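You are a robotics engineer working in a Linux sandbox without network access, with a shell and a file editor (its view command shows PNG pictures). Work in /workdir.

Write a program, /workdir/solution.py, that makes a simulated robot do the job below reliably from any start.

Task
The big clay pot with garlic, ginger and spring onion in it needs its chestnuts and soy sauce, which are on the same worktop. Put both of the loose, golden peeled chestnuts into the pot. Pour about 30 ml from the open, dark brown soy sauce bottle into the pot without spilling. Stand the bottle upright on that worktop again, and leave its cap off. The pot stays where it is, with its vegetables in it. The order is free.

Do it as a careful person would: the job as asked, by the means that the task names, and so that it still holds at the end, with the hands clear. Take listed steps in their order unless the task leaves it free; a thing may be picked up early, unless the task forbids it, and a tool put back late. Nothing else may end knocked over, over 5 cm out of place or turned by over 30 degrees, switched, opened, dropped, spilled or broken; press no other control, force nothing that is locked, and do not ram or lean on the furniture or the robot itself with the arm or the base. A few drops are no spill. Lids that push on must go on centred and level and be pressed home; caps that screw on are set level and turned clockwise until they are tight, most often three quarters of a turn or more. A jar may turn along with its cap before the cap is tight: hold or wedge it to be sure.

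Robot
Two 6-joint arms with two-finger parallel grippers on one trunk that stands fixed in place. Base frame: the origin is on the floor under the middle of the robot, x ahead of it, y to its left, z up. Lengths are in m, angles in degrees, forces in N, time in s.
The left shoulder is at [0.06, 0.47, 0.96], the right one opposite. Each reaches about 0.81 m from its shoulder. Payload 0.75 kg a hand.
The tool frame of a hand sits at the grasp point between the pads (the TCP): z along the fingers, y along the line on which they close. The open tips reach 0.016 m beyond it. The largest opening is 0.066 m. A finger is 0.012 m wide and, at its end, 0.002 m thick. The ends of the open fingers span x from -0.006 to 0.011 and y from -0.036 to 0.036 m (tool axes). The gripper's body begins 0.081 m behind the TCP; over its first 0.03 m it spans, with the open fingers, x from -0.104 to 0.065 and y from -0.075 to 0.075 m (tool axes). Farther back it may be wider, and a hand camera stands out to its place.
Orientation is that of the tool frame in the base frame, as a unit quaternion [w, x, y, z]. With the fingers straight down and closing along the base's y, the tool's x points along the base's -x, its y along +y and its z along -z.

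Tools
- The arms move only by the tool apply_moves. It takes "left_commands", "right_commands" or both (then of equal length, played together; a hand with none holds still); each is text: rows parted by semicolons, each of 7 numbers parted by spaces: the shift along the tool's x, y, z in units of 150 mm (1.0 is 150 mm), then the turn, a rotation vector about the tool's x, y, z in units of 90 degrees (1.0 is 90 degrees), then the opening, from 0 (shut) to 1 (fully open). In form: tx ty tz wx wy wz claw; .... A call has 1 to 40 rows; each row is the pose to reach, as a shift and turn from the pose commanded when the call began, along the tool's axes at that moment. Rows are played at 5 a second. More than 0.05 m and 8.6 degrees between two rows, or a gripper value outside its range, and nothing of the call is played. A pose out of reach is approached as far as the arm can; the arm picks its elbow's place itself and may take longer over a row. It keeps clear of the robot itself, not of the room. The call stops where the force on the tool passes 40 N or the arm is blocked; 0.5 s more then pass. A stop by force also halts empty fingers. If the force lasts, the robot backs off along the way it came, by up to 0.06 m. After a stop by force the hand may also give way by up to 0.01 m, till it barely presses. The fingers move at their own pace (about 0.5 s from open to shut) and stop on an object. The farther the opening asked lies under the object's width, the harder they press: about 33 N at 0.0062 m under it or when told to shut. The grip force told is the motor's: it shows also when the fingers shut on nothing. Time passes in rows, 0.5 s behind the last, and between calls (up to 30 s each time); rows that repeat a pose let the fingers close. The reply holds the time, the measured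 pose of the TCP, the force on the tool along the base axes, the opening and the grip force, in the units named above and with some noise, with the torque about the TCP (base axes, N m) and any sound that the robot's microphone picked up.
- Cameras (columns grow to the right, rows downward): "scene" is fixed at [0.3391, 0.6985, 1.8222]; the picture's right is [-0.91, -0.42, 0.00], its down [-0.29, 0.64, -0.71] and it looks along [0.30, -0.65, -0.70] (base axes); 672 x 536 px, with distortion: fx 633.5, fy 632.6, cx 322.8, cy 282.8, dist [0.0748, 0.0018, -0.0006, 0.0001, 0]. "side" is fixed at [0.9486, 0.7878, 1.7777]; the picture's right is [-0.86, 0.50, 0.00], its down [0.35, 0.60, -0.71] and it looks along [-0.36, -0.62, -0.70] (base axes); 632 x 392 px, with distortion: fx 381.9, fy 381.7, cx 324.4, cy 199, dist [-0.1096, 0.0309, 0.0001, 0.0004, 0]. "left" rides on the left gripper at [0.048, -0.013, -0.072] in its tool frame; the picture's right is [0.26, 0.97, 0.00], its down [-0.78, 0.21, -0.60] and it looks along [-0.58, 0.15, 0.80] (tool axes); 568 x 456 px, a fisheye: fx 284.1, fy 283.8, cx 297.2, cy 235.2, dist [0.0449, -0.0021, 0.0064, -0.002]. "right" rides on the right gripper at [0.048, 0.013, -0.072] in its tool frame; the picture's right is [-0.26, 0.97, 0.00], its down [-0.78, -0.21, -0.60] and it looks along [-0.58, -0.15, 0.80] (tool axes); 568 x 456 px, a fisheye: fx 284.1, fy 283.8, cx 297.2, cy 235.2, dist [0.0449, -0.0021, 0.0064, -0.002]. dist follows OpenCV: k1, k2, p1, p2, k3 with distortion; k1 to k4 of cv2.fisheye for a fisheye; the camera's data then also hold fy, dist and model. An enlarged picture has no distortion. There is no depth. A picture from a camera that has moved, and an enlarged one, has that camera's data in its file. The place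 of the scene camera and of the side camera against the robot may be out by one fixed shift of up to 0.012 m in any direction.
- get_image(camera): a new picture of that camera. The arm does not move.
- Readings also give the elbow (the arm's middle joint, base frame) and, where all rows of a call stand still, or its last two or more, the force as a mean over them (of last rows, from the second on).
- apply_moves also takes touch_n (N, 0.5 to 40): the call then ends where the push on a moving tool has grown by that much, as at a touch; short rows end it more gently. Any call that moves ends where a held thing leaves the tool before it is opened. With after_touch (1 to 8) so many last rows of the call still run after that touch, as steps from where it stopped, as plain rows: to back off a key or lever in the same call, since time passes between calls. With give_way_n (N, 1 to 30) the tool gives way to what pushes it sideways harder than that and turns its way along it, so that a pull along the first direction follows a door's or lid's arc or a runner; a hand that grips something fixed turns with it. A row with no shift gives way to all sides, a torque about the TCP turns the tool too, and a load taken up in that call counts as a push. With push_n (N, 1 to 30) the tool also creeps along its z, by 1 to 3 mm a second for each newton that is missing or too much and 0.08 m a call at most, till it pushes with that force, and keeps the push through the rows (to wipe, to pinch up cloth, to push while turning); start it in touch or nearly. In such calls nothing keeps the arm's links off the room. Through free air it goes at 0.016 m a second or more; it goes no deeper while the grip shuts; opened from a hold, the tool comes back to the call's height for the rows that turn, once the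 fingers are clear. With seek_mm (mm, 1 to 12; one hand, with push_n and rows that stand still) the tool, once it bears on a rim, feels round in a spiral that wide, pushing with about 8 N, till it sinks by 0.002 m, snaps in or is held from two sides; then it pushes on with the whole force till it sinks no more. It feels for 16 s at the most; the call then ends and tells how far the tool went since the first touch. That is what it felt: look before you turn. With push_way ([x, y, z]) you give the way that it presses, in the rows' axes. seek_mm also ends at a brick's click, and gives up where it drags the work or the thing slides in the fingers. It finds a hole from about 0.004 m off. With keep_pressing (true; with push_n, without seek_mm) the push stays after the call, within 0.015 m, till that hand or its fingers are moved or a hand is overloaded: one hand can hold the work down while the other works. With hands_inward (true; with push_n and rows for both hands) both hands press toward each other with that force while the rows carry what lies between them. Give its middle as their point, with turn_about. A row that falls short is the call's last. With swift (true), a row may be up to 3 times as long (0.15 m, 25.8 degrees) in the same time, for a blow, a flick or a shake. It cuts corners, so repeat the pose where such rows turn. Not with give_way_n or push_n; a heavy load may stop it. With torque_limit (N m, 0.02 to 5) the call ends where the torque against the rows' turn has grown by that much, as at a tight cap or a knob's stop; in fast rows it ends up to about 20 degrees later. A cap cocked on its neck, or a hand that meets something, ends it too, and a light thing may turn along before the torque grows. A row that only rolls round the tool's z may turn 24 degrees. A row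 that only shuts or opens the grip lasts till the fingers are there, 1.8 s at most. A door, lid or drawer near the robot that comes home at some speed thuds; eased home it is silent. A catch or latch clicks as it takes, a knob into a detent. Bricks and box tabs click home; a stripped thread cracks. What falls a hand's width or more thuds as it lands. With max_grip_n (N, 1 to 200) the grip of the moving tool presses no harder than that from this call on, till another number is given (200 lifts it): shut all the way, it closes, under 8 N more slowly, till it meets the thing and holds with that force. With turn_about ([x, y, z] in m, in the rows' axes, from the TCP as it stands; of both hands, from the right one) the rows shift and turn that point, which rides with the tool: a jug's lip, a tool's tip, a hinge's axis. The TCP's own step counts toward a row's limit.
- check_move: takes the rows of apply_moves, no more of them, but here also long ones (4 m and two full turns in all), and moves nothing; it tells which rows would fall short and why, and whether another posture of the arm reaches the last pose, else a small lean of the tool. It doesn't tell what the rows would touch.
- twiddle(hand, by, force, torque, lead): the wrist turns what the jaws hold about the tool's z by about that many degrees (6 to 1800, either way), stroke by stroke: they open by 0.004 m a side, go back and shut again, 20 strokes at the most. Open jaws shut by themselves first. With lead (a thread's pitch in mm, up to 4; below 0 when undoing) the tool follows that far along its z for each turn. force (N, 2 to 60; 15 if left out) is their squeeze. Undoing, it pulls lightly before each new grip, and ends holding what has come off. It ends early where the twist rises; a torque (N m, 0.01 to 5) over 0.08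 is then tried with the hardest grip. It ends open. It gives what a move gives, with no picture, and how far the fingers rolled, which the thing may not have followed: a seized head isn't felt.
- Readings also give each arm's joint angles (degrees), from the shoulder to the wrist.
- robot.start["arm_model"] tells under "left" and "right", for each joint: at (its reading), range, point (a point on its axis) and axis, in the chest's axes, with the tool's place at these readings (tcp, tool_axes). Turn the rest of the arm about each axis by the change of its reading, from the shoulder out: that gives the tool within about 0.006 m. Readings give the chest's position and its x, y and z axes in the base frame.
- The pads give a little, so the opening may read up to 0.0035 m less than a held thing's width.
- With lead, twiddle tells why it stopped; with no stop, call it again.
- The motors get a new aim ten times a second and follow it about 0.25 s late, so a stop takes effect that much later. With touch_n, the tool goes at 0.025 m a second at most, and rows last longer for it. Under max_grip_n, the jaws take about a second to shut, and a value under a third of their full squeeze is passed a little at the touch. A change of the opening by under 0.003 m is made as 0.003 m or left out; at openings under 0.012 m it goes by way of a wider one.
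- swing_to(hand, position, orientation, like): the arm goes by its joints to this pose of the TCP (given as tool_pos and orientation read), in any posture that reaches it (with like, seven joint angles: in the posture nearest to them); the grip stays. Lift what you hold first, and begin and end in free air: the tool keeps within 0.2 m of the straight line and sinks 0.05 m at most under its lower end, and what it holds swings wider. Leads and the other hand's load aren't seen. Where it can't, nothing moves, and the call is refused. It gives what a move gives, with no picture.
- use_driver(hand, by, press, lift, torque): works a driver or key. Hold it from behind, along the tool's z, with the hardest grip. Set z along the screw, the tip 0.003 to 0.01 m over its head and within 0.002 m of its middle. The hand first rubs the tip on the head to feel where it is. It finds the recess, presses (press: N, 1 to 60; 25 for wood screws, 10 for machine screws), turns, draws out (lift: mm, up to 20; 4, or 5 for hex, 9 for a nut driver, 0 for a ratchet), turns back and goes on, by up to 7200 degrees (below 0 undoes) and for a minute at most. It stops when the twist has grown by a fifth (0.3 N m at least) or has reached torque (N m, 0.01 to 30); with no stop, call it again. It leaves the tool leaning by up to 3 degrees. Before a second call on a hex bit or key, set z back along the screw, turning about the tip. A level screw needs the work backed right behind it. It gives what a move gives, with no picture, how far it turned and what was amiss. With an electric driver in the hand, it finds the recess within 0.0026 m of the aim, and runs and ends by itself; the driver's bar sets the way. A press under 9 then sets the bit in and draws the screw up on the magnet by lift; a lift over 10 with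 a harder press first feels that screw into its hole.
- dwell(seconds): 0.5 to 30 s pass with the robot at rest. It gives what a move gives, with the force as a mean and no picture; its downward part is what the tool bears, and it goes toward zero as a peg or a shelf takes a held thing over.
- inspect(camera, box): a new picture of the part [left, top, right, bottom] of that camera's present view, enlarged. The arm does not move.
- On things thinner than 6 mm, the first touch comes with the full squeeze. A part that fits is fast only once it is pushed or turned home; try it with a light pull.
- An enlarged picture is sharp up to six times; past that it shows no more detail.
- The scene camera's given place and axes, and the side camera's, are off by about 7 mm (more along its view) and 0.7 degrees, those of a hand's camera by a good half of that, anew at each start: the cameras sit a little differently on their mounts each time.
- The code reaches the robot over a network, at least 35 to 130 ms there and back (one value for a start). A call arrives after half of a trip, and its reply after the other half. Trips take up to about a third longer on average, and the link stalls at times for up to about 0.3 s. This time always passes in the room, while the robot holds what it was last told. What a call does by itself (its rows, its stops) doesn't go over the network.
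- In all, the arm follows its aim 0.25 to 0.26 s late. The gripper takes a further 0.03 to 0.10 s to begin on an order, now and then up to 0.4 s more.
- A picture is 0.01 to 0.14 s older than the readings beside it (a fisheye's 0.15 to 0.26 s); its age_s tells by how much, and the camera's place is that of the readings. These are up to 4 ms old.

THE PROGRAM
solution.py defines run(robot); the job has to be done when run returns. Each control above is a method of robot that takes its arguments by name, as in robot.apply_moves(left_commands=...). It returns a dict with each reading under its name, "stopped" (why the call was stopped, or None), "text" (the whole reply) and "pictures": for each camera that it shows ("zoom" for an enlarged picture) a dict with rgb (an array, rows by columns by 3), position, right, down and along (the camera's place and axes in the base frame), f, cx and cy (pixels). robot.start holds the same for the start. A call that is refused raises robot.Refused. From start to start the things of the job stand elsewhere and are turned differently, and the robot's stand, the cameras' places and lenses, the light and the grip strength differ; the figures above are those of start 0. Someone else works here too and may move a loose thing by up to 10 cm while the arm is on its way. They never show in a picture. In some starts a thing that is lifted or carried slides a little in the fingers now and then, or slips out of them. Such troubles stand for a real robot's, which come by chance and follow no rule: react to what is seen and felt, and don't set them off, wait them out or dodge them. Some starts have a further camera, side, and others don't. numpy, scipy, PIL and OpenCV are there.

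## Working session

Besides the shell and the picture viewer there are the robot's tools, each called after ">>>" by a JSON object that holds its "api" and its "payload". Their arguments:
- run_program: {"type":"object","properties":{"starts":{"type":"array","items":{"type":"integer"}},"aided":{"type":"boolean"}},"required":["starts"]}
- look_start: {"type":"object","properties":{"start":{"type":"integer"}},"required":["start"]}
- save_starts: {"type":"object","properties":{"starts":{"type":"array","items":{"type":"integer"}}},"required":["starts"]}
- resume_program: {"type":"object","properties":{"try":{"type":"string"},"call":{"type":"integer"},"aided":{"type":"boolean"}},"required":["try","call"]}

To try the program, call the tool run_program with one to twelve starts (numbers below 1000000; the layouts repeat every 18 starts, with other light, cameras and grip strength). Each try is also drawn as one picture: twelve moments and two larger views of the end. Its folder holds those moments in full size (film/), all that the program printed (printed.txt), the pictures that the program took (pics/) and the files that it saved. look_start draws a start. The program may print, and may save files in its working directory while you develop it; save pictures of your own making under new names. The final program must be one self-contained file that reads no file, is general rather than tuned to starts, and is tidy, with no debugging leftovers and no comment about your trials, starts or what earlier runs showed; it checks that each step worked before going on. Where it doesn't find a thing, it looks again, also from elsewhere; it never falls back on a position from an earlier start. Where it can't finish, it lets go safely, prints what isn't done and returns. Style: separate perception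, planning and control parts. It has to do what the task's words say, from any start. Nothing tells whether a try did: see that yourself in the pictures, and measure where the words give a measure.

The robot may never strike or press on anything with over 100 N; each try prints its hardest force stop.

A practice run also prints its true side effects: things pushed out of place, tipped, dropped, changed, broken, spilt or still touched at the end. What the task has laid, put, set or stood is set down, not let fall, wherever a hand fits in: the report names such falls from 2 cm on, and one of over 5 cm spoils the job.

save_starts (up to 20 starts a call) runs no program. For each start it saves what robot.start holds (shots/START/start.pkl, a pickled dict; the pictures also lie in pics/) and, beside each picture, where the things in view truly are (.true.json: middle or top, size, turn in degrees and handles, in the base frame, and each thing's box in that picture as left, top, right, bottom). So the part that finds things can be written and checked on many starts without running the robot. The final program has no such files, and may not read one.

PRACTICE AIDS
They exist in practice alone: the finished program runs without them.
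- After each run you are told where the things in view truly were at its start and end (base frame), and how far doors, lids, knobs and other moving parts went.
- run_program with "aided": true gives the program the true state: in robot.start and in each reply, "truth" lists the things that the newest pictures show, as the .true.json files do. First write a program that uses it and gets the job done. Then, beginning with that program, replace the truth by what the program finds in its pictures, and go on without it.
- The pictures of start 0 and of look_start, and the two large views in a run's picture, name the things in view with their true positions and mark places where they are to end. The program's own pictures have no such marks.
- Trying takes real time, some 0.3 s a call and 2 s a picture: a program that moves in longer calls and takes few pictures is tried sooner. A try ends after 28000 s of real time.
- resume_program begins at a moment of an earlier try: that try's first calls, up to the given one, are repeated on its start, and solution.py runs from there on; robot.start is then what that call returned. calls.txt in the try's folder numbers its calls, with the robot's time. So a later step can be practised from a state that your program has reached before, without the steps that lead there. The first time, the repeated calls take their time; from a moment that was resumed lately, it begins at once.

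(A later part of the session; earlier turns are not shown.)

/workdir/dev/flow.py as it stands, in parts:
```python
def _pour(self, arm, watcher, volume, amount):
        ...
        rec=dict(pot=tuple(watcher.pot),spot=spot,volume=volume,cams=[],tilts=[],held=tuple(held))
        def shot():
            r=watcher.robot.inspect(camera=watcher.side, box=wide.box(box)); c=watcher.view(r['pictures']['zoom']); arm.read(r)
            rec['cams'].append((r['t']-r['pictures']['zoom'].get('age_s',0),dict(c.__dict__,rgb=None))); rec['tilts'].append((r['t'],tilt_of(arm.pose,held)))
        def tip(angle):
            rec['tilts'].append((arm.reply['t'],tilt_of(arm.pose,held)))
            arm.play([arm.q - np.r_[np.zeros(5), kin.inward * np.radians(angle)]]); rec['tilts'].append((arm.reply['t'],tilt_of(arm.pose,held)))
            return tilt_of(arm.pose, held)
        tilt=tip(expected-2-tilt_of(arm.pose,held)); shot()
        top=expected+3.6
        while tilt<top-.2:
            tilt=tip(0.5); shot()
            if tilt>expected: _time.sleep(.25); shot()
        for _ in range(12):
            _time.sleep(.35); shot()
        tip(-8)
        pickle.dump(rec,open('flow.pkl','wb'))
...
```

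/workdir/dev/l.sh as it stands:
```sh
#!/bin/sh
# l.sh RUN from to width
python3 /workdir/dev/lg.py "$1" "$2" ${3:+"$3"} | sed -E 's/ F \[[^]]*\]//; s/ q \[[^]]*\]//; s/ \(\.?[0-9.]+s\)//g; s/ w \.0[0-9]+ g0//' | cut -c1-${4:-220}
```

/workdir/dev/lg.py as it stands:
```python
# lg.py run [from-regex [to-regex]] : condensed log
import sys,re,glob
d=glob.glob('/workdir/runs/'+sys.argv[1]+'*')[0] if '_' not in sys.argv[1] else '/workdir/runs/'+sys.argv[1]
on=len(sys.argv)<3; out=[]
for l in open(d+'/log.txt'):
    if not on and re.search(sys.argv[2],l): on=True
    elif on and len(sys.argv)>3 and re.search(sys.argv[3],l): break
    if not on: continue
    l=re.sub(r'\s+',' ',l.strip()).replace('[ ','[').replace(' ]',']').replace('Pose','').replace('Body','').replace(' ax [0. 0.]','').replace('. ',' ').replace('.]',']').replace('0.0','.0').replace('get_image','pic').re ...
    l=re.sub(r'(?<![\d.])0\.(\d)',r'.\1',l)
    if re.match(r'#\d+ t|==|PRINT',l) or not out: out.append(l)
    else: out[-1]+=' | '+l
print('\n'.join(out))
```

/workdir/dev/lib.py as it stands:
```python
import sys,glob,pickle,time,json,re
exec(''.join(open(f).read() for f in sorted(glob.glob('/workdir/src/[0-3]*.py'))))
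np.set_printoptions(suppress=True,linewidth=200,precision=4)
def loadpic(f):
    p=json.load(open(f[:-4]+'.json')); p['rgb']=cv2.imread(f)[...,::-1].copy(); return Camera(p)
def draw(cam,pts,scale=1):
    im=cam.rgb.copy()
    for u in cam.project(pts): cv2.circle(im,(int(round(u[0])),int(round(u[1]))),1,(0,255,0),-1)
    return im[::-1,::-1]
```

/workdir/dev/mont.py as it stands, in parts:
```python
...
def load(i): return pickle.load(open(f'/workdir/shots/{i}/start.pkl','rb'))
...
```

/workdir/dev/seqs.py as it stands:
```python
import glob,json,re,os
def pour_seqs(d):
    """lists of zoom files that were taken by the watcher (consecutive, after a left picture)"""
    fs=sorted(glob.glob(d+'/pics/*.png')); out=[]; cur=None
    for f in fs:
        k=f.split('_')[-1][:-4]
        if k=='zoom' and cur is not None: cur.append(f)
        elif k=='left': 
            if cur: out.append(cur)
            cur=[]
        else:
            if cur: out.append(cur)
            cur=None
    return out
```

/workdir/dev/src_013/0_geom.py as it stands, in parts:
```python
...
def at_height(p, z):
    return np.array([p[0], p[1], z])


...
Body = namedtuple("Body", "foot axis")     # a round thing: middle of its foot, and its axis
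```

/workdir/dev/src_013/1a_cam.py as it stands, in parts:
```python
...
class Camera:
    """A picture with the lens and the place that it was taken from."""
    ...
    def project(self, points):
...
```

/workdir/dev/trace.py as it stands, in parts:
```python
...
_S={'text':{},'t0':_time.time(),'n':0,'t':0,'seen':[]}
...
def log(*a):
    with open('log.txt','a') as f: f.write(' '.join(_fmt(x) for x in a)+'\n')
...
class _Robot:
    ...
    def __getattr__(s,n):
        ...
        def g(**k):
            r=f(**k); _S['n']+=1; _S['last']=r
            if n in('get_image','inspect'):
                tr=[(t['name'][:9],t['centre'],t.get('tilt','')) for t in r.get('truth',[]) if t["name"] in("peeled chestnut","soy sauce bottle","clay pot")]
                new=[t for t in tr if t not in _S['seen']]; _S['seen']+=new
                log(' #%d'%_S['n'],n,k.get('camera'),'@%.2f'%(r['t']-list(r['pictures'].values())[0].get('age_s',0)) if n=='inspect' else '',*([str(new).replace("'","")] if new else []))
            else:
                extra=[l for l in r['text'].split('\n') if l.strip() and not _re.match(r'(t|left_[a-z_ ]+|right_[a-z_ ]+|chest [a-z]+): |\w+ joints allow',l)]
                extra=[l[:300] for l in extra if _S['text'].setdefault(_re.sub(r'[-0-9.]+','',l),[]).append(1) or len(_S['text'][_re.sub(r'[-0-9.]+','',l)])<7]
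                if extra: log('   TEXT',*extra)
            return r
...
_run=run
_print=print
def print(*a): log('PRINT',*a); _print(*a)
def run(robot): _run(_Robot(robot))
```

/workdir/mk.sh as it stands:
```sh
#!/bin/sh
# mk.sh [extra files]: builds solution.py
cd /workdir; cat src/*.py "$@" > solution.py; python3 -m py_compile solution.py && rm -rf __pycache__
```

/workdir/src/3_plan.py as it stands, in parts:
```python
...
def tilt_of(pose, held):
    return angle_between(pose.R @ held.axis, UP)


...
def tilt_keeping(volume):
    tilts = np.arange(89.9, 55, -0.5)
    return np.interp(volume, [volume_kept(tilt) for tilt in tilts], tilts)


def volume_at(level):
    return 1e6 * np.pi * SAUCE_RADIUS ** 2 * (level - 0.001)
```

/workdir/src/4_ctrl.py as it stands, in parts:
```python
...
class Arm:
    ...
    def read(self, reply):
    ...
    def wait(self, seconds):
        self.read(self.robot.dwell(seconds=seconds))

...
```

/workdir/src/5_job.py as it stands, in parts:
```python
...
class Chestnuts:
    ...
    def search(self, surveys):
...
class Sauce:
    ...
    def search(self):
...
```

>>> {"api": "run_program", "payload": {"starts": [109,111,114,115,117,118,120,123], "aided": true}}

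```text
start 109: the program crashed; ended at 12 s after 9 calls; force stops 0; side effects: none; picture: runs/015_start109/film.png
truly, at the start (base frame, m): peeled chestnut middle [0.634, 0.285, 0.921], turned 86.0 degrees; clay pot middle [0.629, 0.032, 0.965], turned 170.0 degrees; peeled chestnut middle [0.571, 0.323, 0.921], turned -150.0 degrees; soy sauce bottle middle [0.533, -0.24, 1.004], turned 81.0 degrees; sink unit worktop top [0.808, 0.033, 0.91], turned -90.0 degrees; rear left burner knob middle [0.413, -0.521, 0.866], turned to 0.0 degrees (shut 0.0, open 270.0); front left burner knob middle [0.413, -0.404, 0.866], turned to 0.0 degrees (shut 0.0, open 270.0); oven dial middle [0.413, -0.658, 0.866], turned to 0.0 degrees (shut 0.0, open 270.0); medium burner cap middle [0.598, -0.428, 0.918], turned -180.0 degrees
truly, at the end (base frame, m): peeled chestnut middle [0.634, 0.285, 0.921], turned 86.0 degrees; clay pot middle [0.629, 0.032, 0.965], turned 170.0 degrees; peeled chestnut middle [0.571, 0.323, 0.921], turned -150.0 degrees; soy sauce bottle middle [0.533, -0.24, 1.004], turned 81.0 degrees; sink unit worktop top [0.808, 0.033, 0.91], turned -90.0 degrees; medium burner cap middle [0.598, -0.428, 0.918], turned -180.0 degrees; front left burner knob middle [0.413, -0.404, 0.866], turned to 0.0 degrees (shut 0.0, open 270.0); ginger slice middle [0.626, -0.039, 0.925], turned 168.0 degrees; left burner grate middle [0.703, -0.416, 0.926], turned 180.0 degrees; garlic clove middle [0.662, -0.048, 0.932], turned 137.0 degrees; lid middle [0.75, -0.22, 0.918], turned -180.0 degrees; garlic clove middle [0.66, -0.023, 0.93], turned 16.0 degrees; ginger slice middle [0.69, -0.033, 0.933], turned 154.0 degrees; spring onion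 piece middle [0.614, 0.016, 0.925], turned 3.0 degrees; spring onion piece middle [0.567, 0.04, 0.926], turned -123.0 degrees; spring onion piece middle [0.656, 0.005, 0.925], turned 49.0 degrees
truly, parts that move: rear left burner knob turns from 0 (shut) to 270 (open) degrees: 0 at the start, 0 to 0 on the way, 0 at the end; front left burner knob turns from 0 (shut) to 270 (open) degrees: 0 at the start, 0 to 0 on the way, 0 at the end; oven dial turns from 0 (shut) to 270 (open) degrees: 0 at the start, 0 to 0 on the way, 0 at the end
Traceback (most recent call last):
  File "solution.py", line 1484, in run
    def run(robot): _run(_Robot(robot))
                    ~~~~^^^^^^^^^^^^^^^
  File "solution.py", line 1413, in run
    undone = Chestnuts(worktop).do() + Sauce(worktop).do()
                                       ~~~~~~~~~~~~~~~~~^^
  File "solution.py", line 1241, in do
    bottle, level = self.gauge(arm, bottle)
                    ~~~~~~~~~~^^^^^^^^^^^^^
  File "solution.py", line 1443, in g
    r=f(self,*a,**k)
  File "solution.py", line 1283, in gauge
    close = arm.enlarge(camera, bottle_corners(bottle, camera.position))
  File "solution.py", line 963, in enlarge
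    reply = self.robot.inspect(camera=self.side, box=camera.box(points))
  File "solution.py", line 1471, in g
    log(' #%d'%_S['n'],n,k.get('camera'),'@%.2f'%(r['t']-list(r['pictures'].values())[0].get('age_s',0)) if n=='inspect' else '',*([str(new).replace("'","")] if new else []))
                                                  ~^^^^^
KeyError: 't'

start 111: the program crashed; ended at 12 s after 9 calls; force stops 0; side effects: none; picture: runs/015_start111/film.png
truly, at the start (base frame, m): peeled chestnut middle [0.65, 0.319, 0.921], turned -70.0 degrees; clay pot middle [0.632, 0.061, 0.965], turned 174.0 degrees; peeled chestnut middle [0.514, 0.337, 0.921], turned -139.0 degrees; soy sauce bottle middle [0.669, -0.192, 1.004], turned -157.0 degrees; sink unit worktop top [0.808, 0.033, 0.91], turned -90.0 degrees; rear left burner knob middle [0.413, -0.521, 0.866], turned to 0.0 degrees (shut 0.0, open 270.0); front left burner knob middle [0.413, -0.404, 0.866], turned to 0.0 degrees (shut 0.0, open 270.0); oven dial middle [0.413, -0.658, 0.866], turned to 0.0 degrees (shut 0.0, open 270.0); medium burner cap middle [0.598, -0.428, 0.918], turned -180.0 degrees
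truly, at the end (base frame, m): peeled chestnut middle [0.65, 0.319, 0.921], turned -70.0 degrees; clay pot middle [0.632, 0.061, 0.965], turned 174.0 degrees; peeled chestnut middle [0.514, 0.337, 0.921], turned -139.0 degrees; soy sauce bottle middle [0.669, -0.192, 1.004], turned -157.0 degrees; sink unit worktop top [0.808, 0.033, 0.91], turned -90.0 degrees; lid middle [0.75, -0.22, 0.918], turned -180.0 degrees; medium burner cap middle [0.598, -0.428, 0.918], turned -180.0 degrees; left burner grate middle [0.703, -0.416, 0.926], turned 180.0 degrees; kettle switch middle [0.823, -0.137, 0.948], turned to 0.0 degrees (shut 0.0, open 14.0); garlic clove middle [0.67, -0.017, 0.932], turned 140.0 degrees; ginger slice middle [0.633, -0.01, 0.925], turned 172.0 degrees; ginger slice middle [0.697, 0.0, 0.933], turned 158.0 degrees; garlic clove middle [0.666, 0.008, 0.93], turned 20.0 degrees; small burner cap middle [0.796, -0.428, 0.918], turned -180.0 degrees; front left burner knob middle [0.413, -0.404, 0.866], turned to 0.0 degrees (shut 0.0, open 270.0); spring onion piece middle [0.661, 0.036, 0.925], turned 52.0 degrees
truly, parts that move: rear left burner knob turns from 0 (shut) to 270 (open) degrees: 0 at the start, 0 to 0 on the way, 0 at the end; front left burner knob turns from 0 (shut) to 270 (open) degrees: 0 at the start, 0 to 0 on the way, 0 at the end; oven dial turns from 0 (shut) to 270 (open) degrees: 0 at the start, 0 to 0 on the way, 0 at the end; kettle switch turns from 0 (shut) to 14 (open) degrees: 0 at the start, 0 to 0 on the way, 0 at the end
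Traceback (most recent call last):
  File "solution.py", line 1484, in run
    def run(robot): _run(_Robot(robot))
                    ~~~~^^^^^^^^^^^^^^^
  File "solution.py", line 1413, in run
    undone = Chestnuts(worktop).do() + Sauce(worktop).do()
                                       ~~~~~~~~~~~~~~~~~^^
  File "solution.py", line 1241, in do
    bottle, level = self.gauge(arm, bottle)
                    ~~~~~~~~~~^^^^^^^^^^^^^
  File "solution.py", line 1443, in g
    r=f(self,*a,**k)
  File "solution.py", line 1283, in gauge
    close = arm.enlarge(camera, bottle_corners(bottle, camera.position))
  File "solution.py", line 963, in enlarge
    reply = self.robot.inspect(camera=self.side, box=camera.box(points))
  File "solution.py", line 1471, in g
    log(' #%d'%_S['n'],n,k.get('camera'),'@%.2f'%(r['t']-list(r['pictures'].values())[0].get('age_s',0)) if n=='inspect' else '',*([str(new).replace("'","")] if new else []))
                                                  ~^^^^^
KeyError: 't'

start 114: the program crashed; ended at 12 s after 9 calls; force stops 0; side effects: none; picture: runs/015_start114/film.png
truly, at the start (base frame, m): peeled chestnut middle [0.542, 0.3, 0.921], turned -16.0 degrees; clay pot middle [0.62, 0.02, 0.965], turned 180.0 degrees; peeled chestnut middle [0.651, 0.276, 0.921], turned 65.0 degrees; soy sauce bottle middle [0.522, -0.208, 1.004], turned -3.0 degrees; sink unit worktop top [0.808, 0.033, 0.91], turned -90.0 degrees; rear left burner knob middle [0.413, -0.521, 0.866], turned to 0.0 degrees (shut 0.0, open 270.0); front left burner knob middle [0.413, -0.404, 0.866], turned to 0.0 degrees (shut 0.0, open 270.0); oven dial middle [0.413, -0.658, 0.866], turned to 0.0 degrees (shut 0.0, open 270.0); medium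 burner cap middle [0.598, -0.428, 0.918], turned -180.0 degrees; garlic clove middle [0.576, 0.076, 0.926], turned 111.0 degrees; ginger slice middle [0.57, 0.051, 0.924], turned 180.0 degrees; spring onion piece middle [0.557, 0.017, 0.926], turned -113.0 degrees; ginger slice middle [0.607, 0.109, 0.935], turned 169.0 degrees; spring onion piece middle [0.568, 0.028, 0.927], turned -107.0 degrees; spring onion piece middle [0.607, 0.09, 0.931], turned 5.0 degrees; spring onion piece middle [0.585, 0.037, 0.928], turned 61.0 degrees
truly, at the end (base frame, m): peeled chestnut middle [0.542, 0.3, 0.921], turned -16.0 degrees; clay pot middle [0.62, 0.02, 0.965], turned 180.0 degrees; peeled chestnut middle [0.651, 0.276, 0.921], turned 65.0 degrees; soy sauce bottle middle [0.522, -0.208, 1.004], turned -3.0 degrees; sink unit worktop top [0.808, 0.033, 0.91], turned -90.0 degrees; ginger slice middle [0.629, -0.051, 0.925], turned 178.0 degrees; medium burner cap middle [0.598, -0.428, 0.918], turned -180.0 degrees; front left burner knob middle [0.413, -0.404, 0.866], turned to 0.0 degrees (shut 0.0, open 270.0); garlic clove middle [0.666, -0.054, 0.932], turned 146.0 degrees; spring onion piece middle [0.557, 0.017, 0.926], turned -113.0 degrees; garlic clove middle [0.66, -0.029, 0.93], turned 26.0 degrees; spring onion piece middle [0.608, 0.001, 0.925], turned 13.0 degrees; lid middle [0.75, -0.22, 0.918], turned -180.0 degrees; spring onion piece middle [0.568, 0.028, 0.927], turned -107.0 degrees; ginger slice middle [0.687, -0.037, 0.929], turned 177.0 degrees; left burner grate middle [0.703, -0.416, 0.926], turned 180.0 degrees
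truly, parts that move: rear left burner knob turns from 0 (shut) to 270 (open) degrees: 0 at the start, 0 to 0 on the way, 0 at the end; front left burner knob turns from 0 (shut) to 270 (open) degrees: 0 at the start, 0 to 0 on the way, 0 at the end; oven dial turns from 0 (shut) to 270 (open) degrees: 0 at the start, 0 to 0 on the way, 0 at the end
Traceback (most recent call last):
  File "solution.py", line 1484, in run
    def run(robot): _run(_Robot(robot))
                    ~~~~^^^^^^^^^^^^^^^
  File "solution.py", line 1413, in run
    undone = Chestnuts(worktop).do() + Sauce(worktop).do()
                                       ~~~~~~~~~~~~~~~~~^^
  File "solution.py", line 1241, in do
    bottle, level = self.gauge(arm, bottle)
                    ~~~~~~~~~~^^^^^^^^^^^^^
  File "solution.py", line 1443, in g
    r=f(self,*a,**k)
  File "solution.py", line 1283, in gauge
    close = arm.enlarge(camera, bottle_corners(bottle, camera.position))
  File "solution.py", line 963, in enlarge
    reply = self.robot.inspect(camera=self.side, box=camera.box(points))
  File "solution.py", line 1471, in g
    log(' #%d'%_S['n'],n,k.get('camera'),'@%.2f'%(r['t']-list(r['pictures'].values())[0].get('age_s',0)) if n=='inspect' else '',*([str(new).replace("'","")] if new else []))
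                                                  ~^^^^^
KeyError: 't'

start 115: the program crashed; ended at 12 s after 9 calls; force stops 0; side effects: none; picture: runs/015_start115/film.png
truly, at the start (base frame, m): peeled chestnut middle [0.6, 0.302, 0.921], turned 155.0 degrees; clay pot middle [0.62, 0.02, 0.965], turned 180.0 degrees; peeled chestnut middle [0.52, 0.289, 0.921], turned 154.0 degrees; soy sauce bottle middle [0.537, -0.219, 1.004], turned -74.0 degrees; sink unit worktop top [0.808, 0.033, 0.91], turned -90.0 degrees; rear left burner knob middle [0.413, -0.521, 0.866], turned to 0.0 degrees (shut 0.0, open 270.0); front left burner knob middle [0.413, -0.404, 0.866], turned to 0.0 degrees (shut 0.0, open 270.0); oven dial middle [0.413, -0.658, 0.866], turned to 0.0 degrees (shut 0.0, open 270.0); medium burner cap middle [0.598, -0.428, 0.918], turned -180.0 degrees
truly, at the end (base frame, m): peeled chestnut middle [0.6, 0.302, 0.921], turned 155.0 degrees; clay pot middle [0.62, 0.02, 0.965], turned 180.0 degrees; peeled chestnut middle [0.52, 0.289, 0.921], turned 154.0 degrees; soy sauce bottle middle [0.537, -0.219, 1.004], turned -74.0 degrees; sink unit worktop top [0.808, 0.033, 0.91], turned -90.0 degrees; medium burner cap middle [0.598, -0.428, 0.918], turned -180.0 degrees; ginger slice middle [0.629, -0.051, 0.925], turned 178.0 degrees; front left burner knob middle [0.413, -0.404, 0.866], turned to 0.0 degrees (shut 0.0, open 270.0); garlic clove middle [0.666, -0.054, 0.932], turned 146.0 degrees; lid middle [0.75, -0.22, 0.918], turned -180.0 degrees; left burner grate middle [0.703, -0.416, 0.926], turned 180.0 degrees; garlic clove middle [0.66, -0.029, 0.93], turned 26.0 degrees; spring onion piece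 middle [0.557, 0.017, 0.926], turned -113.0 degrees; spring onion piece middle [0.608, 0.001, 0.925], turned 13.0 degrees; ginger slice middle [0.687, -0.037, 0.929], turned 177.0 degrees; spring onion piece middle [0.568, 0.028, 0.927], turned -107.0 degrees
truly, parts that move: rear left burner knob turns from 0 (shut) to 270 (open) degrees: 0 at the start, 0 to 0 on the way, 0 at the end; front left burner knob turns from 0 (shut) to 270 (open) degrees: 0 at the start, 0 to 0 on the way, 0 at the end; oven dial turns from 0 (shut) to 270 (open) degrees: 0 at the start, 0 to 0 on the way, 0 at the end
Traceback (most recent call last):
  File "solution.py", line 1484, in run
    def run(robot): _run(_Robot(robot))
                    ~~~~^^^^^^^^^^^^^^^
  File "solution.py", line 1413, in run
    undone = Chestnuts(worktop).do() + Sauce(worktop).do()
                                       ~~~~~~~~~~~~~~~~~^^
  File "solution.py", line 1241, in do
    bottle, level = self.gauge(arm, bottle)
                    ~~~~~~~~~~^^^^^^^^^^^^^
  File "solution.py", line 1443, in g
    r=f(self,*a,**k)
  File "solution.py", line 1283, in gauge
    close = arm.enlarge(camera, bottle_corners(bottle, camera.position))
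  File "solution.py", line 963, in enlarge
    reply = self.robot.inspect(camera=self.side, box=camera.box(points))
  File "solution.py", line 1471, in g
    log(' #%d'%_S['n'],n,k.get('camera'),'@%.2f'%(r['t']-list(r['pictures'].values())[0].get('age_s',0)) if n=='inspect' else '',*([str(new).replace("'","")] if new else []))
                                                  ~^^^^^
KeyError: 't'

start 117: the program crashed; ended at 12 s after 9 calls; force stops 0; side effects: none; picture: runs/015_start117/film.png
truly, at the start (base frame, m): peeled chestnut middle [0.563, 0.282, 0.921], turned 140.0 degrees; clay pot middle [0.62, 0.02, 0.965], turned 180.0 degrees; peeled chestnut middle [0.636, 0.303, 0.921], turned -25.0 degrees; soy sauce bottle middle [0.627, -0.248, 1.004], turned 7.0 degrees; sink unit worktop top [0.808, 0.033, 0.91], turned -90.0 degrees; rear left burner knob middle [0.413, -0.521, 0.866], turned to 0.0 degrees (shut 0.0, open 270.0); front left burner knob middle [0.413, -0.404, 0.866], turned to 0.0 degrees (shut 0.0, open 270.0); oven dial middle [0.413, -0.658, 0.866], turned to 0.0 degrees (shut 0.0, open 270.0); medium burner cap middle [0.598, -0.428, 0.918], turned -180.0 degrees; spring onion piece middle [0.557, 0.017, 0.926], turned -113.0 degrees; ginger slice middle [0.57, 0.051, 0.924], turned 180.0 degrees; garlic clove middle [0.576, 0.076, 0.926], turned 111.0 degrees; spring onion piece middle [0.568, 0.028, 0.927], turned -107.0 degrees; spring onion piece middle [0.585, 0.037, 0.928], turned 61.0 degrees; ginger slice middle [0.607, 0.109, 0.935], turned 169.0 degrees; spring onion piece middle [0.607, 0.09, 0.931], turned 5.0 degrees
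truly, at the end (base frame, m): peeled chestnut middle [0.563, 0.282, 0.921], turned 140.0 degrees; clay pot middle [0.62, 0.02, 0.965], turned 180.0 degrees; peeled chestnut middle [0.636, 0.303, 0.921], turned -25.0 degrees; soy sauce bottle middle [0.627, -0.248, 1.004], turned 7.0 degrees; sink unit worktop top [0.808, 0.033, 0.91], turned -90.0 degrees; medium burner cap middle [0.598, -0.428, 0.918], turned -180.0 degrees; lid middle [0.75, -0.22, 0.918], turned -180.0 degrees; left burner grate middle [0.703, -0.416, 0.926], turned 180.0 degrees; ginger slice middle [0.629, -0.051, 0.925], turned 178.0 degrees; garlic clove middle [0.666, -0.054, 0.932], turned 146.0 degrees; garlic clove middle [0.66, -0.029, 0.93], turned 26.0 degrees; ginger slice middle [0.691, -0.034, 0.933], turned 164.0 degrees; kettle switch middle [0.823, -0.137, 0.948], turned to 0.0 degrees (shut 0.0, open 14.0); spring onion piece middle [0.608, 0.001, 0.925], turned 13.0 degrees; spring onion piece middle [0.651, -0.002, 0.925], turned 59.0 degrees; garlic clove middle [0.671, -0.002, 0.93], turned 109.0 degrees
truly, parts that move: rear left burner knob turns from 0 (shut) to 270 (open) degrees: 0 at the start, 0 to 0 on the way, 0 at the end; front left burner knob turns from 0 (shut) to 270 (open) degrees: 0 at the start, 0 to 0 on the way, 0 at the end; oven dial turns from 0 (shut) to 270 (open) degrees: 0 at the start, 0 to 0 on the way, 0 at the end; kettle switch turns from 0 (shut) to 14 (open) degrees: 0 at the start, 0 to 0 on the way, 0 at the end
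Traceback (most recent call last):
  File "solution.py", line 1484, in run
    def run(robot): _run(_Robot(robot))
                    ~~~~^^^^^^^^^^^^^^^
  File "solution.py", line 1413, in run
    undone = Chestnuts(worktop).do() + Sauce(worktop).do()
                                       ~~~~~~~~~~~~~~~~~^^
  File "solution.py", line 1241, in do
    bottle, level = self.gauge(arm, bottle)
                    ~~~~~~~~~~^^^^^^^^^^^^^
  File "solution.py", line 1443, in g
    r=f(self,*a,**k)
  File "solution.py", line 1283, in gauge
    close = arm.enlarge(camera, bottle_corners(bottle, camera.position))
  File "solution.py", line 963, in enlarge
    reply = self.robot.inspect(camera=self.side, box=camera.box(points))
  File "solution.py", line 1471, in g
    log(' #%d'%_S['n'],n,k.get('camera'),'@%.2f'%(r['t']-list(r['pictures'].values())[0].get('age_s',0)) if n=='inspect' else '',*([str(new).replace("'","")] if new else []))
                                                  ~^^^^^
KeyError: 't'

start 118: the program crashed; ended at 12 s after 9 calls; force stops 0; side effects: none; picture: runs/015_start118/film.png
truly, at the start (base frame, m): peeled chestnut middle [0.601, 0.301, 0.921], turned -139.0 degrees; clay pot middle [0.62, 0.02, 0.965], turned 180.0 degrees; peeled chestnut middle [0.532, 0.288, 0.921], turned -31.0 degrees; soy sauce bottle middle [0.665, -0.223, 1.004], turned -154.0 degrees; sink unit worktop top [0.808, 0.033, 0.91], turned -90.0 degrees; rear left burner knob middle [0.413, -0.521, 0.866], turned to 0.0 degrees (shut 0.0, open 270.0); front left burner knob middle [0.413, -0.404, 0.866], turned to 0.0 degrees (shut 0.0, open 270.0); oven dial middle [0.413, -0.658, 0.866], turned to 0.0 degrees (shut 0.0, open 270.0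); medium burner cap middle [0.598, -0.428, 0.918], turned -180.0 degrees
truly, at the end (base frame, m): peeled chestnut middle [0.601, 0.301, 0.921], turned -139.0 degrees; clay pot middle [0.62, 0.02, 0.965], turned 180.0 degrees; peeled chestnut middle [0.532, 0.288, 0.921], turned -31.0 degrees; soy sauce bottle middle [0.665, -0.223, 1.004], turned -154.0 degrees; sink unit worktop top [0.808, 0.033, 0.91], turned -90.0 degrees; lid middle [0.75, -0.22, 0.918], turned -180.0 degrees; medium burner cap middle [0.598, -0.428, 0.918], turned -180.0 degrees; left burner grate middle [0.703, -0.416, 0.926], turned 180.0 degrees; ginger slice middle [0.629, -0.051, 0.925], turned 178.0 degrees; garlic clove middle [0.666, -0.054, 0.932], turned 146.0 degrees; garlic clove middle [0.66, -0.029, 0.93], turned 26.0 degrees; kettle switch middle [0.823, -0.137, 0.948], turned to 0.0 degrees (shut 0.0, open 14.0); ginger slice middle [0.691, -0.034, 0.933], turned 164.0 degrees; spring onion piece middle [0.651, -0.002, 0.925], turned 59.0 degrees; small burner cap middle [0.796, -0.428, 0.918], turned -180.0 degrees; spring onion piece middle [0.608, 0.001, 0.925], turned 13.0 degrees
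truly, parts that move: rear left burner knob turns from 0 (shut) to 270 (open) degrees: 0 at the start, 0 to 0 on the way, 0 at the end; front left burner knob turns from 0 (shut) to 270 (open) degrees: 0 at the start, 0 to 0 on the way, 0 at the end; oven dial turns from 0 (shut) to 270 (open) degrees: 0 at the start, 0 to 0 on the way, 0 at the end; kettle switch turns from 0 (shut) to 14 (open) degrees: 0 at the start, 0 to 0 on the way, 0 at the end
Traceback (most recent call last):
  File "solution.py", line 1484, in run
    def run(robot): _run(_Robot(robot))
                    ~~~~^^^^^^^^^^^^^^^
  File "solution.py", line 1413, in run
    undone = Chestnuts(worktop).do() + Sauce(worktop).do()
                                       ~~~~~~~~~~~~~~~~~^^
  File "solution.py", line 1241, in do
    bottle, level = self.gauge(arm, bottle)
                    ~~~~~~~~~~^^^^^^^^^^^^^
  File "solution.py", line 1443, in g
    r=f(self,*a,**k)
  File "solution.py", line 1283, in gauge
    close = arm.enlarge(camera, bottle_corners(bottle, camera.position))
  File "solution.py", line 963, in enlarge
    reply = self.robot.inspect(camera=self.side, box=camera.box(points))
  File "solution.py", line 1471, in g
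    log(' #%d'%_S['n'],n,k.get('camera'),'@%.2f'%(r['t']-list(r['pictures'].values())[0].get('age_s',0)) if n=='inspect' else '',*([str(new).replace("'","")] if new else []))
                                                  ~^^^^^
KeyError: 't'

start 120: the program crashed; ended at 11 s after 9 calls; force stops 0; side effects: none; picture: runs/015_start120/film.png
truly, at the start (base frame, m): peeled chestnut middle [0.571, 0.247, 0.921], turned 80.0 degrees; clay pot middle [0.62, 0.02, 0.965], turned 180.0 degrees; peeled chestnut middle [0.653, 0.323, 0.921], turned 151.0 degrees; soy sauce bottle middle [0.592, -0.208, 1.004], turned -93.0 degrees; sink unit worktop top [0.808, 0.033, 0.91], turned -90.0 degrees; rear left burner knob middle [0.413, -0.521, 0.866], turned to 0.0 degrees (shut 0.0, open 270.0); front left burner knob middle [0.413, -0.404, 0.866], turned to 0.0 degrees (shut 0.0, open 270.0); oven dial middle [0.413, -0.658, 0.866], turned to 0.0 degrees (shut 0.0, open 270.0); medium burner cap middle [0.598, -0.428, 0.918], turned -180.0 degrees
truly, at the end (base frame, m): peeled chestnut middle [0.571, 0.247, 0.921], turned 80.0 degrees; clay pot middle [0.62, 0.02, 0.965], turned 180.0 degrees; peeled chestnut middle [0.653, 0.323, 0.921], turned 151.0 degrees; soy sauce bottle middle [0.592, -0.208, 1.004], turned -93.0 degrees; sink unit worktop top [0.808, 0.033, 0.91], turned -90.0 degrees; ginger slice middle [0.629, -0.051, 0.925], turned 178.0 degrees; medium burner cap middle [0.598, -0.428, 0.918], turned -180.0 degrees; lid middle [0.75, -0.22, 0.918], turned -180.0 degrees; garlic clove middle [0.666, -0.054, 0.932], turned 146.0 degrees; left burner grate middle [0.703, -0.416, 0.926], turned 180.0 degrees; garlic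 clove middle [0.66, -0.029, 0.93], turned 26.0 degrees; ginger slice middle [0.687, -0.037, 0.929], turned 177.0 degrees; ginger slice middle [0.691, -0.034, 0.933], turned 164.0 degrees; spring onion piece middle [0.608, 0.001, 0.925], turned 13.0 degrees; spring onion piece middle [0.557, 0.017, 0.926], turned -113.0 degrees; spring onion piece middle [0.651, -0.002, 0.925], turned 59.0 degrees
truly, parts that move: rear left burner knob turns from 0 (shut) to 270 (open) degrees: 0 at the start, 0 to 0 on the way, 0 at the end; front left burner knob turns from 0 (shut) to 270 (open) degrees: 0 at the start, 0 to 0 on the way, 0 at the end; oven dial turns from 0 (shut) to 270 (open) degrees: 0 at the start, 0 to 0 on the way, 0 at the end
Traceback (most recent call last):
  File "solution.py", line 1484, in run
    def run(robot): _run(_Robot(robot))
                    ~~~~^^^^^^^^^^^^^^^
  File "solution.py", line 1413, in run
    undone = Chestnuts(worktop).do() + Sauce(worktop).do()
                                       ~~~~~~~~~~~~~~~~~^^
  File "solution.py", line 1241, in do
    bottle, level = self.gauge(arm, bottle)
                    ~~~~~~~~~~^^^^^^^^^^^^^
  File "solution.py", line 1443, in g
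    r=f(self,*a,**k)
  File "solution.py", line 1283, in gauge
    close = arm.enlarge(camera, bottle_corners(bottle, camera.position))
  File "solution.py", line 963, in enlarge
    reply = self.robot.inspect(camera=self.side, box=camera.box(points))
  File "solution.py", line 1471, in g
    log(' #%d'%_S['n'],n,k.get('camera'),'@%.2f'%(r['t']-list(r['pictures'].values())[0].get('age_s',0)) if n=='inspect' else '',*([str(new).replace("'","")] if new else []))
                                                  ~^^^^^
KeyError: 't'

start 123: the program crashed; ended at 12 s after 9 calls; force stops 0; side effects: none; picture: runs/015_start123/film.png
truly, at the start (base frame, m): peeled chestnut middle [0.615, 0.276, 0.921], turned 9.0 degrees; clay pot middle [0.62, -0.03, 0.965], turned 180.0 degrees; peeled chestnut middle [0.515, 0.207, 0.921], turned -125.0 degrees; soy sauce bottle middle [0.527, -0.268, 1.004], turned 137.0 degrees; sink unit worktop top [0.808, -0.017, 0.91], turned -90.0 degrees; front left burner knob middle [0.413, -0.454, 0.866], turned to 0.0 degrees (shut 0.0, open 270.0); rear left burner knob middle [0.413, -0.571, 0.866], turned to 0.0 degrees (shut 0.0, open 270.0); medium burner cap middle [0.598, -0.478, 0.918], turned -180.0 degrees; oven dial middle [0.413, -0.708, 0.866], turned to 0.0 degrees (shut 0.0, open 270.0)
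truly, at the end (base frame, m): peeled chestnut middle [0.615, 0.276, 0.921], turned 9.0 degrees; clay pot middle [0.62, -0.03, 0.965], turned 180.0 degrees; peeled chestnut middle [0.515, 0.207, 0.921], turned -125.0 degrees; soy sauce bottle middle [0.527, -0.268, 1.004], turned 137.0 degrees; sink unit worktop top [0.808, -0.017, 0.91], turned -90.0 degrees; medium burner cap middle [0.598, -0.478, 0.918], turned -180.0 degrees; ginger slice middle [0.629, -0.101, 0.925], turned 178.0 degrees; front left burner knob middle [0.413, -0.454, 0.866], turned to 0.0 degrees (shut 0.0, open 270.0); garlic clove middle [0.666, -0.104, 0.932], turned 146.0 degrees; spring onion piece middle [0.557, -0.033, 0.926], turned -113.0 degrees; garlic clove middle [0.66, -0.079, 0.93], turned 26.0 degrees; lid middle [0.75, -0.27, 0.918], turned -180.0 degrees; spring onion piece middle [0.608, -0.049, 0.925], turned 13.0 degrees; spring onion piece middle [0.568, -0.022, 0.927], turned -107.0 degrees; left burner grate middle [0.703, -0.466, 0.926], turned 180.0 degrees; ginger slice middle [0.687, -0.087, 0.929], turned 177.0 degrees
truly, parts that move: front left burner knob turns from 0 (shut) to 270 (open) degrees: 0 at the start, 0 to 0 on the way, 0 at the end; rear left burner knob turns from 0 (shut) to 270 (open) degrees: 0 at the start, 0 to 0 on the way, 0 at the end; oven dial turns from 0 (shut) to 270 (open) degrees: 0 at the start, 0 to 0 on the way, 0 at the end
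Traceback (most recent call last):
  File "solution.py", line 1484, in run
    def run(robot): _run(_Robot(robot))
                    ~~~~^^^^^^^^^^^^^^^
  File "solution.py", line 1413, in run
    undone = Chestnuts(worktop).do() + Sauce(worktop).do()
                                       ~~~~~~~~~~~~~~~~~^^
  File "solution.py", line 1241, in do
    bottle, level = self.gauge(arm, bottle)
                    ~~~~~~~~~~^^^^^^^^^^^^^
  File "solution.py", line 1443, in g
    r=f(self,*a,**k)
  File "solution.py", line 1283, in gauge
    close = arm.enlarge(camera, bottle_corners(bottle, camera.position))
  File "solution.py", line 963, in enlarge
    reply = self.robot.inspect(camera=self.side, box=camera.box(points))
  File "solution.py", line 1471, in g
    log(' #%d'%_S['n'],n,k.get('camera'),'@%.2f'%(r['t']-list(r['pictures'].values())[0].get('age_s',0)) if n=='inspect' else '',*([str(new).replace("'","")] if new else []))
                                                  ~^^^^^
KeyError: 't'
```

```bash
cd /workdir && python3 - <<'EOF'
def sub(f,a,b):
    s=open(f).read(); assert s.count(a)==1,(f,a,s.count(a)); open(f,'w').write(s.replace(a,b))
f='dev/trace.py'
sub(f,"'@%.2f'%(r['t']-list(r['pictures'].values())[0].get('age_s',0)) if n=='inspect' else '',","")
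sub(f,"def run(robot): _run(_Robot(robot))","""def run(robot):
    try: _run(_Robot(robot))
    except Exception as e:
        import traceback; log(traceback.format_exc()); _print('CRASH',repr(e))""")
sub(f,"r=f(**k); _S['n']+=1; _S['last']=r","r=f(**k); _S['n']+=1; _S['last']=r if 't' in r else _S.get('last')")
f='dev/flow.py'
sub(f,"; arm.read(r)\n","\n")
sub(f,"rec['cams'].append((r['t']-r['pictures']['zoom'].get('age_s',0),dict(c.__dict__,rgb=None))); rec['tilts'].append((r['t'],tilt_of(arm.pose,held)))","rec['cams'].append((arm.reply['t']+.1-r['pictures']['zoom'].get('age_s',0),dict(c.__dict__,rgb=None)))")
sub(f,"            rec['tilts'].append((arm.reply['t'],tilt_of(arm.pose,held)))\n            arm.play","            arm.play")
sub(f,"        tilt=tip(expected-2","        def rest():\n            arm.wait(.5); rec['tilts'].append((arm.reply['t'],tilt_of(arm.pose,held)))\n        tilt=tip(expected-2")
sub(f,"_time.sleep(.25); shot()","rest(); shot()")
sub(f,"_time.sleep(.35); shot()","rest(); shot()")
sub(f,"range(12)","range(10)")
sub(f,"top=expected+3.6","top=expected+3.4")
EOF
cat dev/flow.py | sed -n '16,34p'; ./mk.sh dev/trace.py dev/flow.py; grep -E "refind_bottle|level right" runs/015_start1{09,11}/log.txt | cut -c1-170
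```

```text
        rec=dict(pot=tuple(watcher.pot),spot=spot,volume=volume,cams=[],tilts=[],held=tuple(held))
        def shot():
            r=watcher.robot.inspect(camera=watcher.side, box=wide.box(box)); c=watcher.view(r['pictures']['zoom'])
            rec['cams'].append((arm.reply['t']+.1-r['pictures']['zoom'].get('age_s',0),dict(c.__dict__,rgb=None)))
        def tip(angle):
            arm.play([arm.q - np.r_[np.zeros(5), kin.inward * np.radians(angle)]]); rec['tilts'].append((arm.reply['t'],tilt_of(arm.pose,held)))
            return tilt_of(arm.pose, held)
        def rest():
            arm.wait(.5); rec['tilts'].append((arm.reply['t'],tilt_of(arm.pose,held)))
        tilt=tip(expected-2-tilt_of(arm.pose,held)); shot()
        top=expected+3.4
        while tilt<top-.2:
            tilt=tip(0.5); shot()
            if tilt>expected: rest(); shot()
        for _ in range(10):
            rest(); shot()
        tip(-8)
        pickle.dump(rec,open('flow.pkl','wb'))
Sauce.pour=_pour
runs/015_start109/log.txt:    level right Body([0.6217 0.0376 0.9109] ax [0. 0.]) tilt [-0.4 -1.3  0. ] in tool [-121.   268.2  395.5]
runs/015_start109/log.txt:    level right Body([0.6301 0.036  0.9052] ax [0. 0.]) tilt [-0.5 -1.3  0. ] in tool [-14.5  -3.1 292.4]
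runs/015_start109/log.txt:    refind_bottle (Body([ 0.5381 -0.2413  0.9089] ax [ 0.6 -0.7]), 0.7854) (0.7s)
runs/015_start109/log.txt:    level right Body([ 0.5427 -0.2464  0.9097] ax [0. 0.]) tilt [-1.2 -2.   0. ] in tool [  5.2  -8.3 162.8]
runs/015_start111/log.txt:    level right Body([0.6597 0.0281 0.8918] ax [0. 0.]) tilt [-0.5 -0.5  0. ] in tool [-147.2  242.3  431.3]
runs/015_start111/log.txt:    level right Body([0.6493 0.0577 0.9045] ax [0. 0.]) tilt [ 0.8 -1.4 -0. ] in tool [-12.5  29.3 284.8]
runs/015_start111/log.txt:    refind_bottle (Body([ 0.6818 -0.1952  0.907 ] ax [0.2 0.6]), 0.6967) (0.5s)
runs/015_start111/log.txt:    level right Body([ 0.683  -0.1912  0.9086] ax [0. 0.]) tilt [ 1.3 -1.5 -0. ] in tool [  6.5  22.4 175.8]
```

>>> {"api": "run_program", "payload": {"starts": [109,111], "aided": true}}

```text
start 109: the program ran to its end; ended at 120 s after 118 calls; force stops 0; side effects: none; picture: runs/016_start109/film.png
truly, at the start (base frame, m): peeled chestnut middle [0.634, 0.285, 0.921], turned 86.0 degrees; clay pot middle [0.629, 0.032, 0.965], turned 170.0 degrees; peeled chestnut middle [0.571, 0.323, 0.921], turned -150.0 degrees; soy sauce bottle middle [0.533, -0.24, 1.004], turned 81.0 degrees; sink unit worktop top [0.808, 0.033, 0.91], turned -90.0 degrees; rear left burner knob middle [0.413, -0.521, 0.866], turned to 0.0 degrees (shut 0.0, open 270.0); front left burner knob middle [0.413, -0.404, 0.866], turned to 0.0 degrees (shut 0.0, open 270.0); oven dial middle [0.413, -0.658, 0.866], turned to 0.0 degrees (shut 0.0, open 270.0); medium burner cap middle [0.598, -0.428, 0.918], turned -180.0 degrees
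truly, at the end (base frame, m): peeled chestnut middle [0.634, 0.285, 0.921], turned 86.0 degrees; clay pot middle [0.629, 0.032, 0.965], turned 170.0 degrees; peeled chestnut middle [0.571, 0.323, 0.921], turned -150.0 degrees; soy sauce bottle middle [0.537, -0.239, 1.004], turned 80.0 degrees; sink unit worktop top [0.808, 0.033, 0.91], turned -90.0 degrees; rear left burner knob middle [0.413, -0.521, 0.866], turned to 0.0 degrees (shut 0.0, open 270.0); front left burner knob middle [0.413, -0.404, 0.866], turned to 0.0 degrees (shut 0.0, open 270.0); oven dial middle [0.413, -0.658, 0.866], turned to 0.0 degrees (shut 0.0, open 270.0); medium burner cap middle [0.598, -0.428, 0.918], turned -180.0 degrees
truly, parts that move: rear left burner knob turns from 0 (shut) to 270 (open) degrees: 0 at the start, 0 to 0 on the way, 0 at the end; front left burner knob turns from 0 (shut) to 270 (open) degrees: 0 at the start, 0 to 0 on the way, 0 at the end; oven dial turns from 0 (shut) to 270 (open) degrees: 0 at the start, 0 to 0 on the way, 0 at the end
about 44 ml of sauce poured
Done.

start 111: the program ran to its end; ended at 126 s after 124 calls; force stops 0; side effects: none; picture: runs/016_start111/film.png
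truly, at the start (base frame, m): peeled chestnut middle [0.65, 0.319, 0.921], turned -70.0 degrees; clay pot middle [0.632, 0.061, 0.965], turned 174.0 degrees; peeled chestnut middle [0.514, 0.337, 0.921], turned -139.0 degrees; soy sauce bottle middle [0.669, -0.192, 1.004], turned -157.0 degrees; sink unit worktop top [0.808, 0.033, 0.91], turned -90.0 degrees; rear left burner knob middle [0.413, -0.521, 0.866], turned to 0.0 degrees (shut 0.0, open 270.0); front left burner knob middle [0.413, -0.404, 0.866], turned to 0.0 degrees (shut 0.0, open 270.0); oven dial middle [0.413, -0.658, 0.866], turned to 0.0 degrees (shut 0.0, open 270.0); medium burner cap middle [0.598, -0.428, 0.918], turned -180.0 degrees
truly, at the end (base frame, m): peeled chestnut middle [0.65, 0.319, 0.921], turned -70.0 degrees; clay pot middle [0.632, 0.061, 0.965], turned 174.0 degrees; peeled chestnut middle [0.514, 0.337, 0.921], turned -139.0 degrees; soy sauce bottle middle [0.67, -0.191, 1.004], turned -157.0 degrees; sink unit worktop top [0.808, 0.033, 0.91], turned -90.0 degrees; rear left burner knob middle [0.413, -0.521, 0.866], turned to 0.0 degrees (shut 0.0, open 270.0); front left burner knob middle [0.413, -0.404, 0.866], turned to 0.0 degrees (shut 0.0, open 270.0); oven dial middle [0.413, -0.658, 0.866], turned to 0.0 degrees (shut 0.0, open 270.0); medium burner cap middle [0.598, -0.428, 0.918], turned -180.0 degrees; rear right burner knob middle [0.413, -0.795, 0.866], turned to 0.0 degrees (shut 0.0, open 270.0)
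truly, parts that move: rear left burner knob turns from 0 (shut) to 270 (open) degrees: 0 at the start, 0 to 0 on the way, 0 at the end; front left burner knob turns from 0 (shut) to 270 (open) degrees: 0 at the start, 0 to 0 on the way, 0 at the end; oven dial turns from 0 (shut) to 270 (open) degrees: 0 at the start, 0 to 0 on the way, 0 at the end; kettle switch turns from 0 (shut) to 14 (open) degrees: 0 at the start, 0 to 0 on the way, 0 at the end; kettle lid turns from 0 (shut) to 82 (open) degrees: -0 at the start, -0 to -0 on the way, -0 at the end; rear right burner knob turns from 0 (shut) to 270 (open) degrees: 0 at the start, 0 to 0 on the way, 0 at the end
about 27 ml of sauce poured
Done.
```

```bash
cd /workdir; cat > dev/flowlib.py <<'EOF'
exec(open('/workdir/dev/lib.py').read()); exec(open('/workdir/dev/seqs.py').read())
def load_flow(d):
    rec=pickle.load(open(d+'/flow.pkl','rb')); fs=pour_seqs(d)[0]; assert len(fs)==len(rec['cams']),(len(fs),len(rec['cams']))
    cams=[]
    for f,(t,dd) in zip(fs,rec['cams']):
        c=Camera.__new__(Camera); c.__dict__.update(dd); c.rgb=cv2.imread(f)[...,::-1].copy(); cams.append(c)
    rec['t']=np.array([t for t,_ in rec['cams']]); rec['cams']=cams; rec['pot']=Body(*rec['pot']); rec['tilts']=np.array(rec['tilts'])
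    m=re.search(r'about (\d+) ml',open(d+'/printed.txt').read()); 
    lv=[float(x) for x in re.findall(r'sauce_level ([\d.]+)',open(d+'/log.txt').read())]
    rec['poured']=rec['volume']-volume_at(lv[-1]); rec['levels']=lv
    return rec
EOF
python3 - <<'EOF'
exec(open('/workdir/dev/flowlib.py').read())
rows=[]
for d in ('runs/016_start109','runs/016_start111'):
    r=load_flow(d); print(d,r['volume'],r['poured'],r['levels'],tilt_keeping(r['volume']),r['cams'][0].size,r['cams'][0].focal); print(np.round(r['tilts'][:,1],1))
    n=len(r['cams']); idx=np.linspace(6,n-1,14).astype(int)
    c=r['cams'][0]; u=c.project(at_height(r['spot'],r['pot'].foot[2]+.06)); x=int(c.size[0]-u[0])
    rows.append(np.hstack([cv2.resize(r['cams'][i].rgb[::-1,::-1][:,max(x-110,0):x+110],(135,480),interpolation=cv2.INTER_AREA) for i in idx]))
cv2.imwrite('dev/v.png',np.vstack(rows)[...,::-1])
EOF
dev/l.sh 016_start109 '^== stand' '^== gauge' 130
```

```text
runs/016_start109 179.13000027613762 43.83416477345432 [0.0858, 0.0862, 0.0654, 0.0652] 81.55576636518754 [568 568] [996.4 996.4]
[79.3 79.9 80.5 80.5 80.8 81.4 81.8 81.8 82.3 82.2 82.9 82.9 83.4 83.4 83.8 83.7 84.2 84.1 84.9 85.  85.  85.  85.  85.  85.  85.  85.  85.  84.9 84.9 78.4]
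runs/016_start111 157.21291788941025 27.396352983408804 [0.0756, 0.0756, 0.0626, 0.0626] 83.07794360701644 [568 568] [923.9 923.9]
[80.3 80.7 81.2 81.8 82.3 82.8 83.1 83.9 83.8 84.1 84.1 85.  85.1 85.1 85.1 85.6 85.7 86.  86.1 86.8 86.8 86.8 86.8 86.8 86.8 86.8 86.8 86.8 86.8 86.8 86.8 79.7]
== stand right (([.5396 -.2508 .9043]), ([.5496 -.2472 .9829] y24 p12), ([.5526 -.2464 .9878] y24 p11), 0, 15) wall 526
#97 t83.5 r n10 ([.6459 -.1229 1.117] y11 p19) err [8 7 -38] [-2 2.4 -1.4] w .0481 g33 T49.86
#98 t87.1 r n15 ([.548 -.2499 1.1585] y25 p29) err [7 4 -23] [.1 2.8 -.4] w .0481 g33 T18.56 | #99 pic right [(B, [.541, -.248, 1.
#100 t92.0 r n12 ([.5446 -.25 1.0534] y24 p9) err [1 -1 -2] [-.1 1.1 -.2] w .0481 g33 T1.76 | #101 pic right [(B, [.528, -.245, 1.
#102 t97.4 r n9 ([.5503 -.2456 1.0054] y24 p12) err [1 -1 -2] [.2 .8 -.2] w .0481 g33 T.32
#103 t98.2 r n1 ([.5501 -.2438 .9987] y25 p12) err [1 0 -2] [0 .7 -.5] w .0481 g33 T.25
#104 t99.0 r n1 ([.5504 -.2446 .9914] y25 p12) err [1 0 -2] [-.2 .8 -.8] w .0481 g33 T.29
#105 t99.7 r n1 ([.5499 -.2448 .9849] y25 p12) err [0 0 -1] [-.2 .8 -.8] w .0481 g32 T.29
#106 t100.5 r n1 ([.5513 -.2452 .9836] y24 p12) err [2 -0 4] [.2 -.1 -.4] w .0481 g33 T.83
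#107 t101.2 r n1 ([.5525 -.2449 .9835] y24 p11) err [3 -0 11] [.5 -1.1 -.3] w .0481 g33 T1.76
#108 t103.0 r n1 ([.5526 -.2449 .9836] y24 p10) err [3 -0 11] [.4 -1.2 -.3]
#109 t105.4 r n9 ([.4645 -.2854 .9749] y25 p16) err [2 0 -10] [-.1 1.1 -.4]
#110 t107.8 r n9 ([.4497 -.2919 1.0328] y25 p47) err [-1 -0 -13] [0 1.6 -.6]
```

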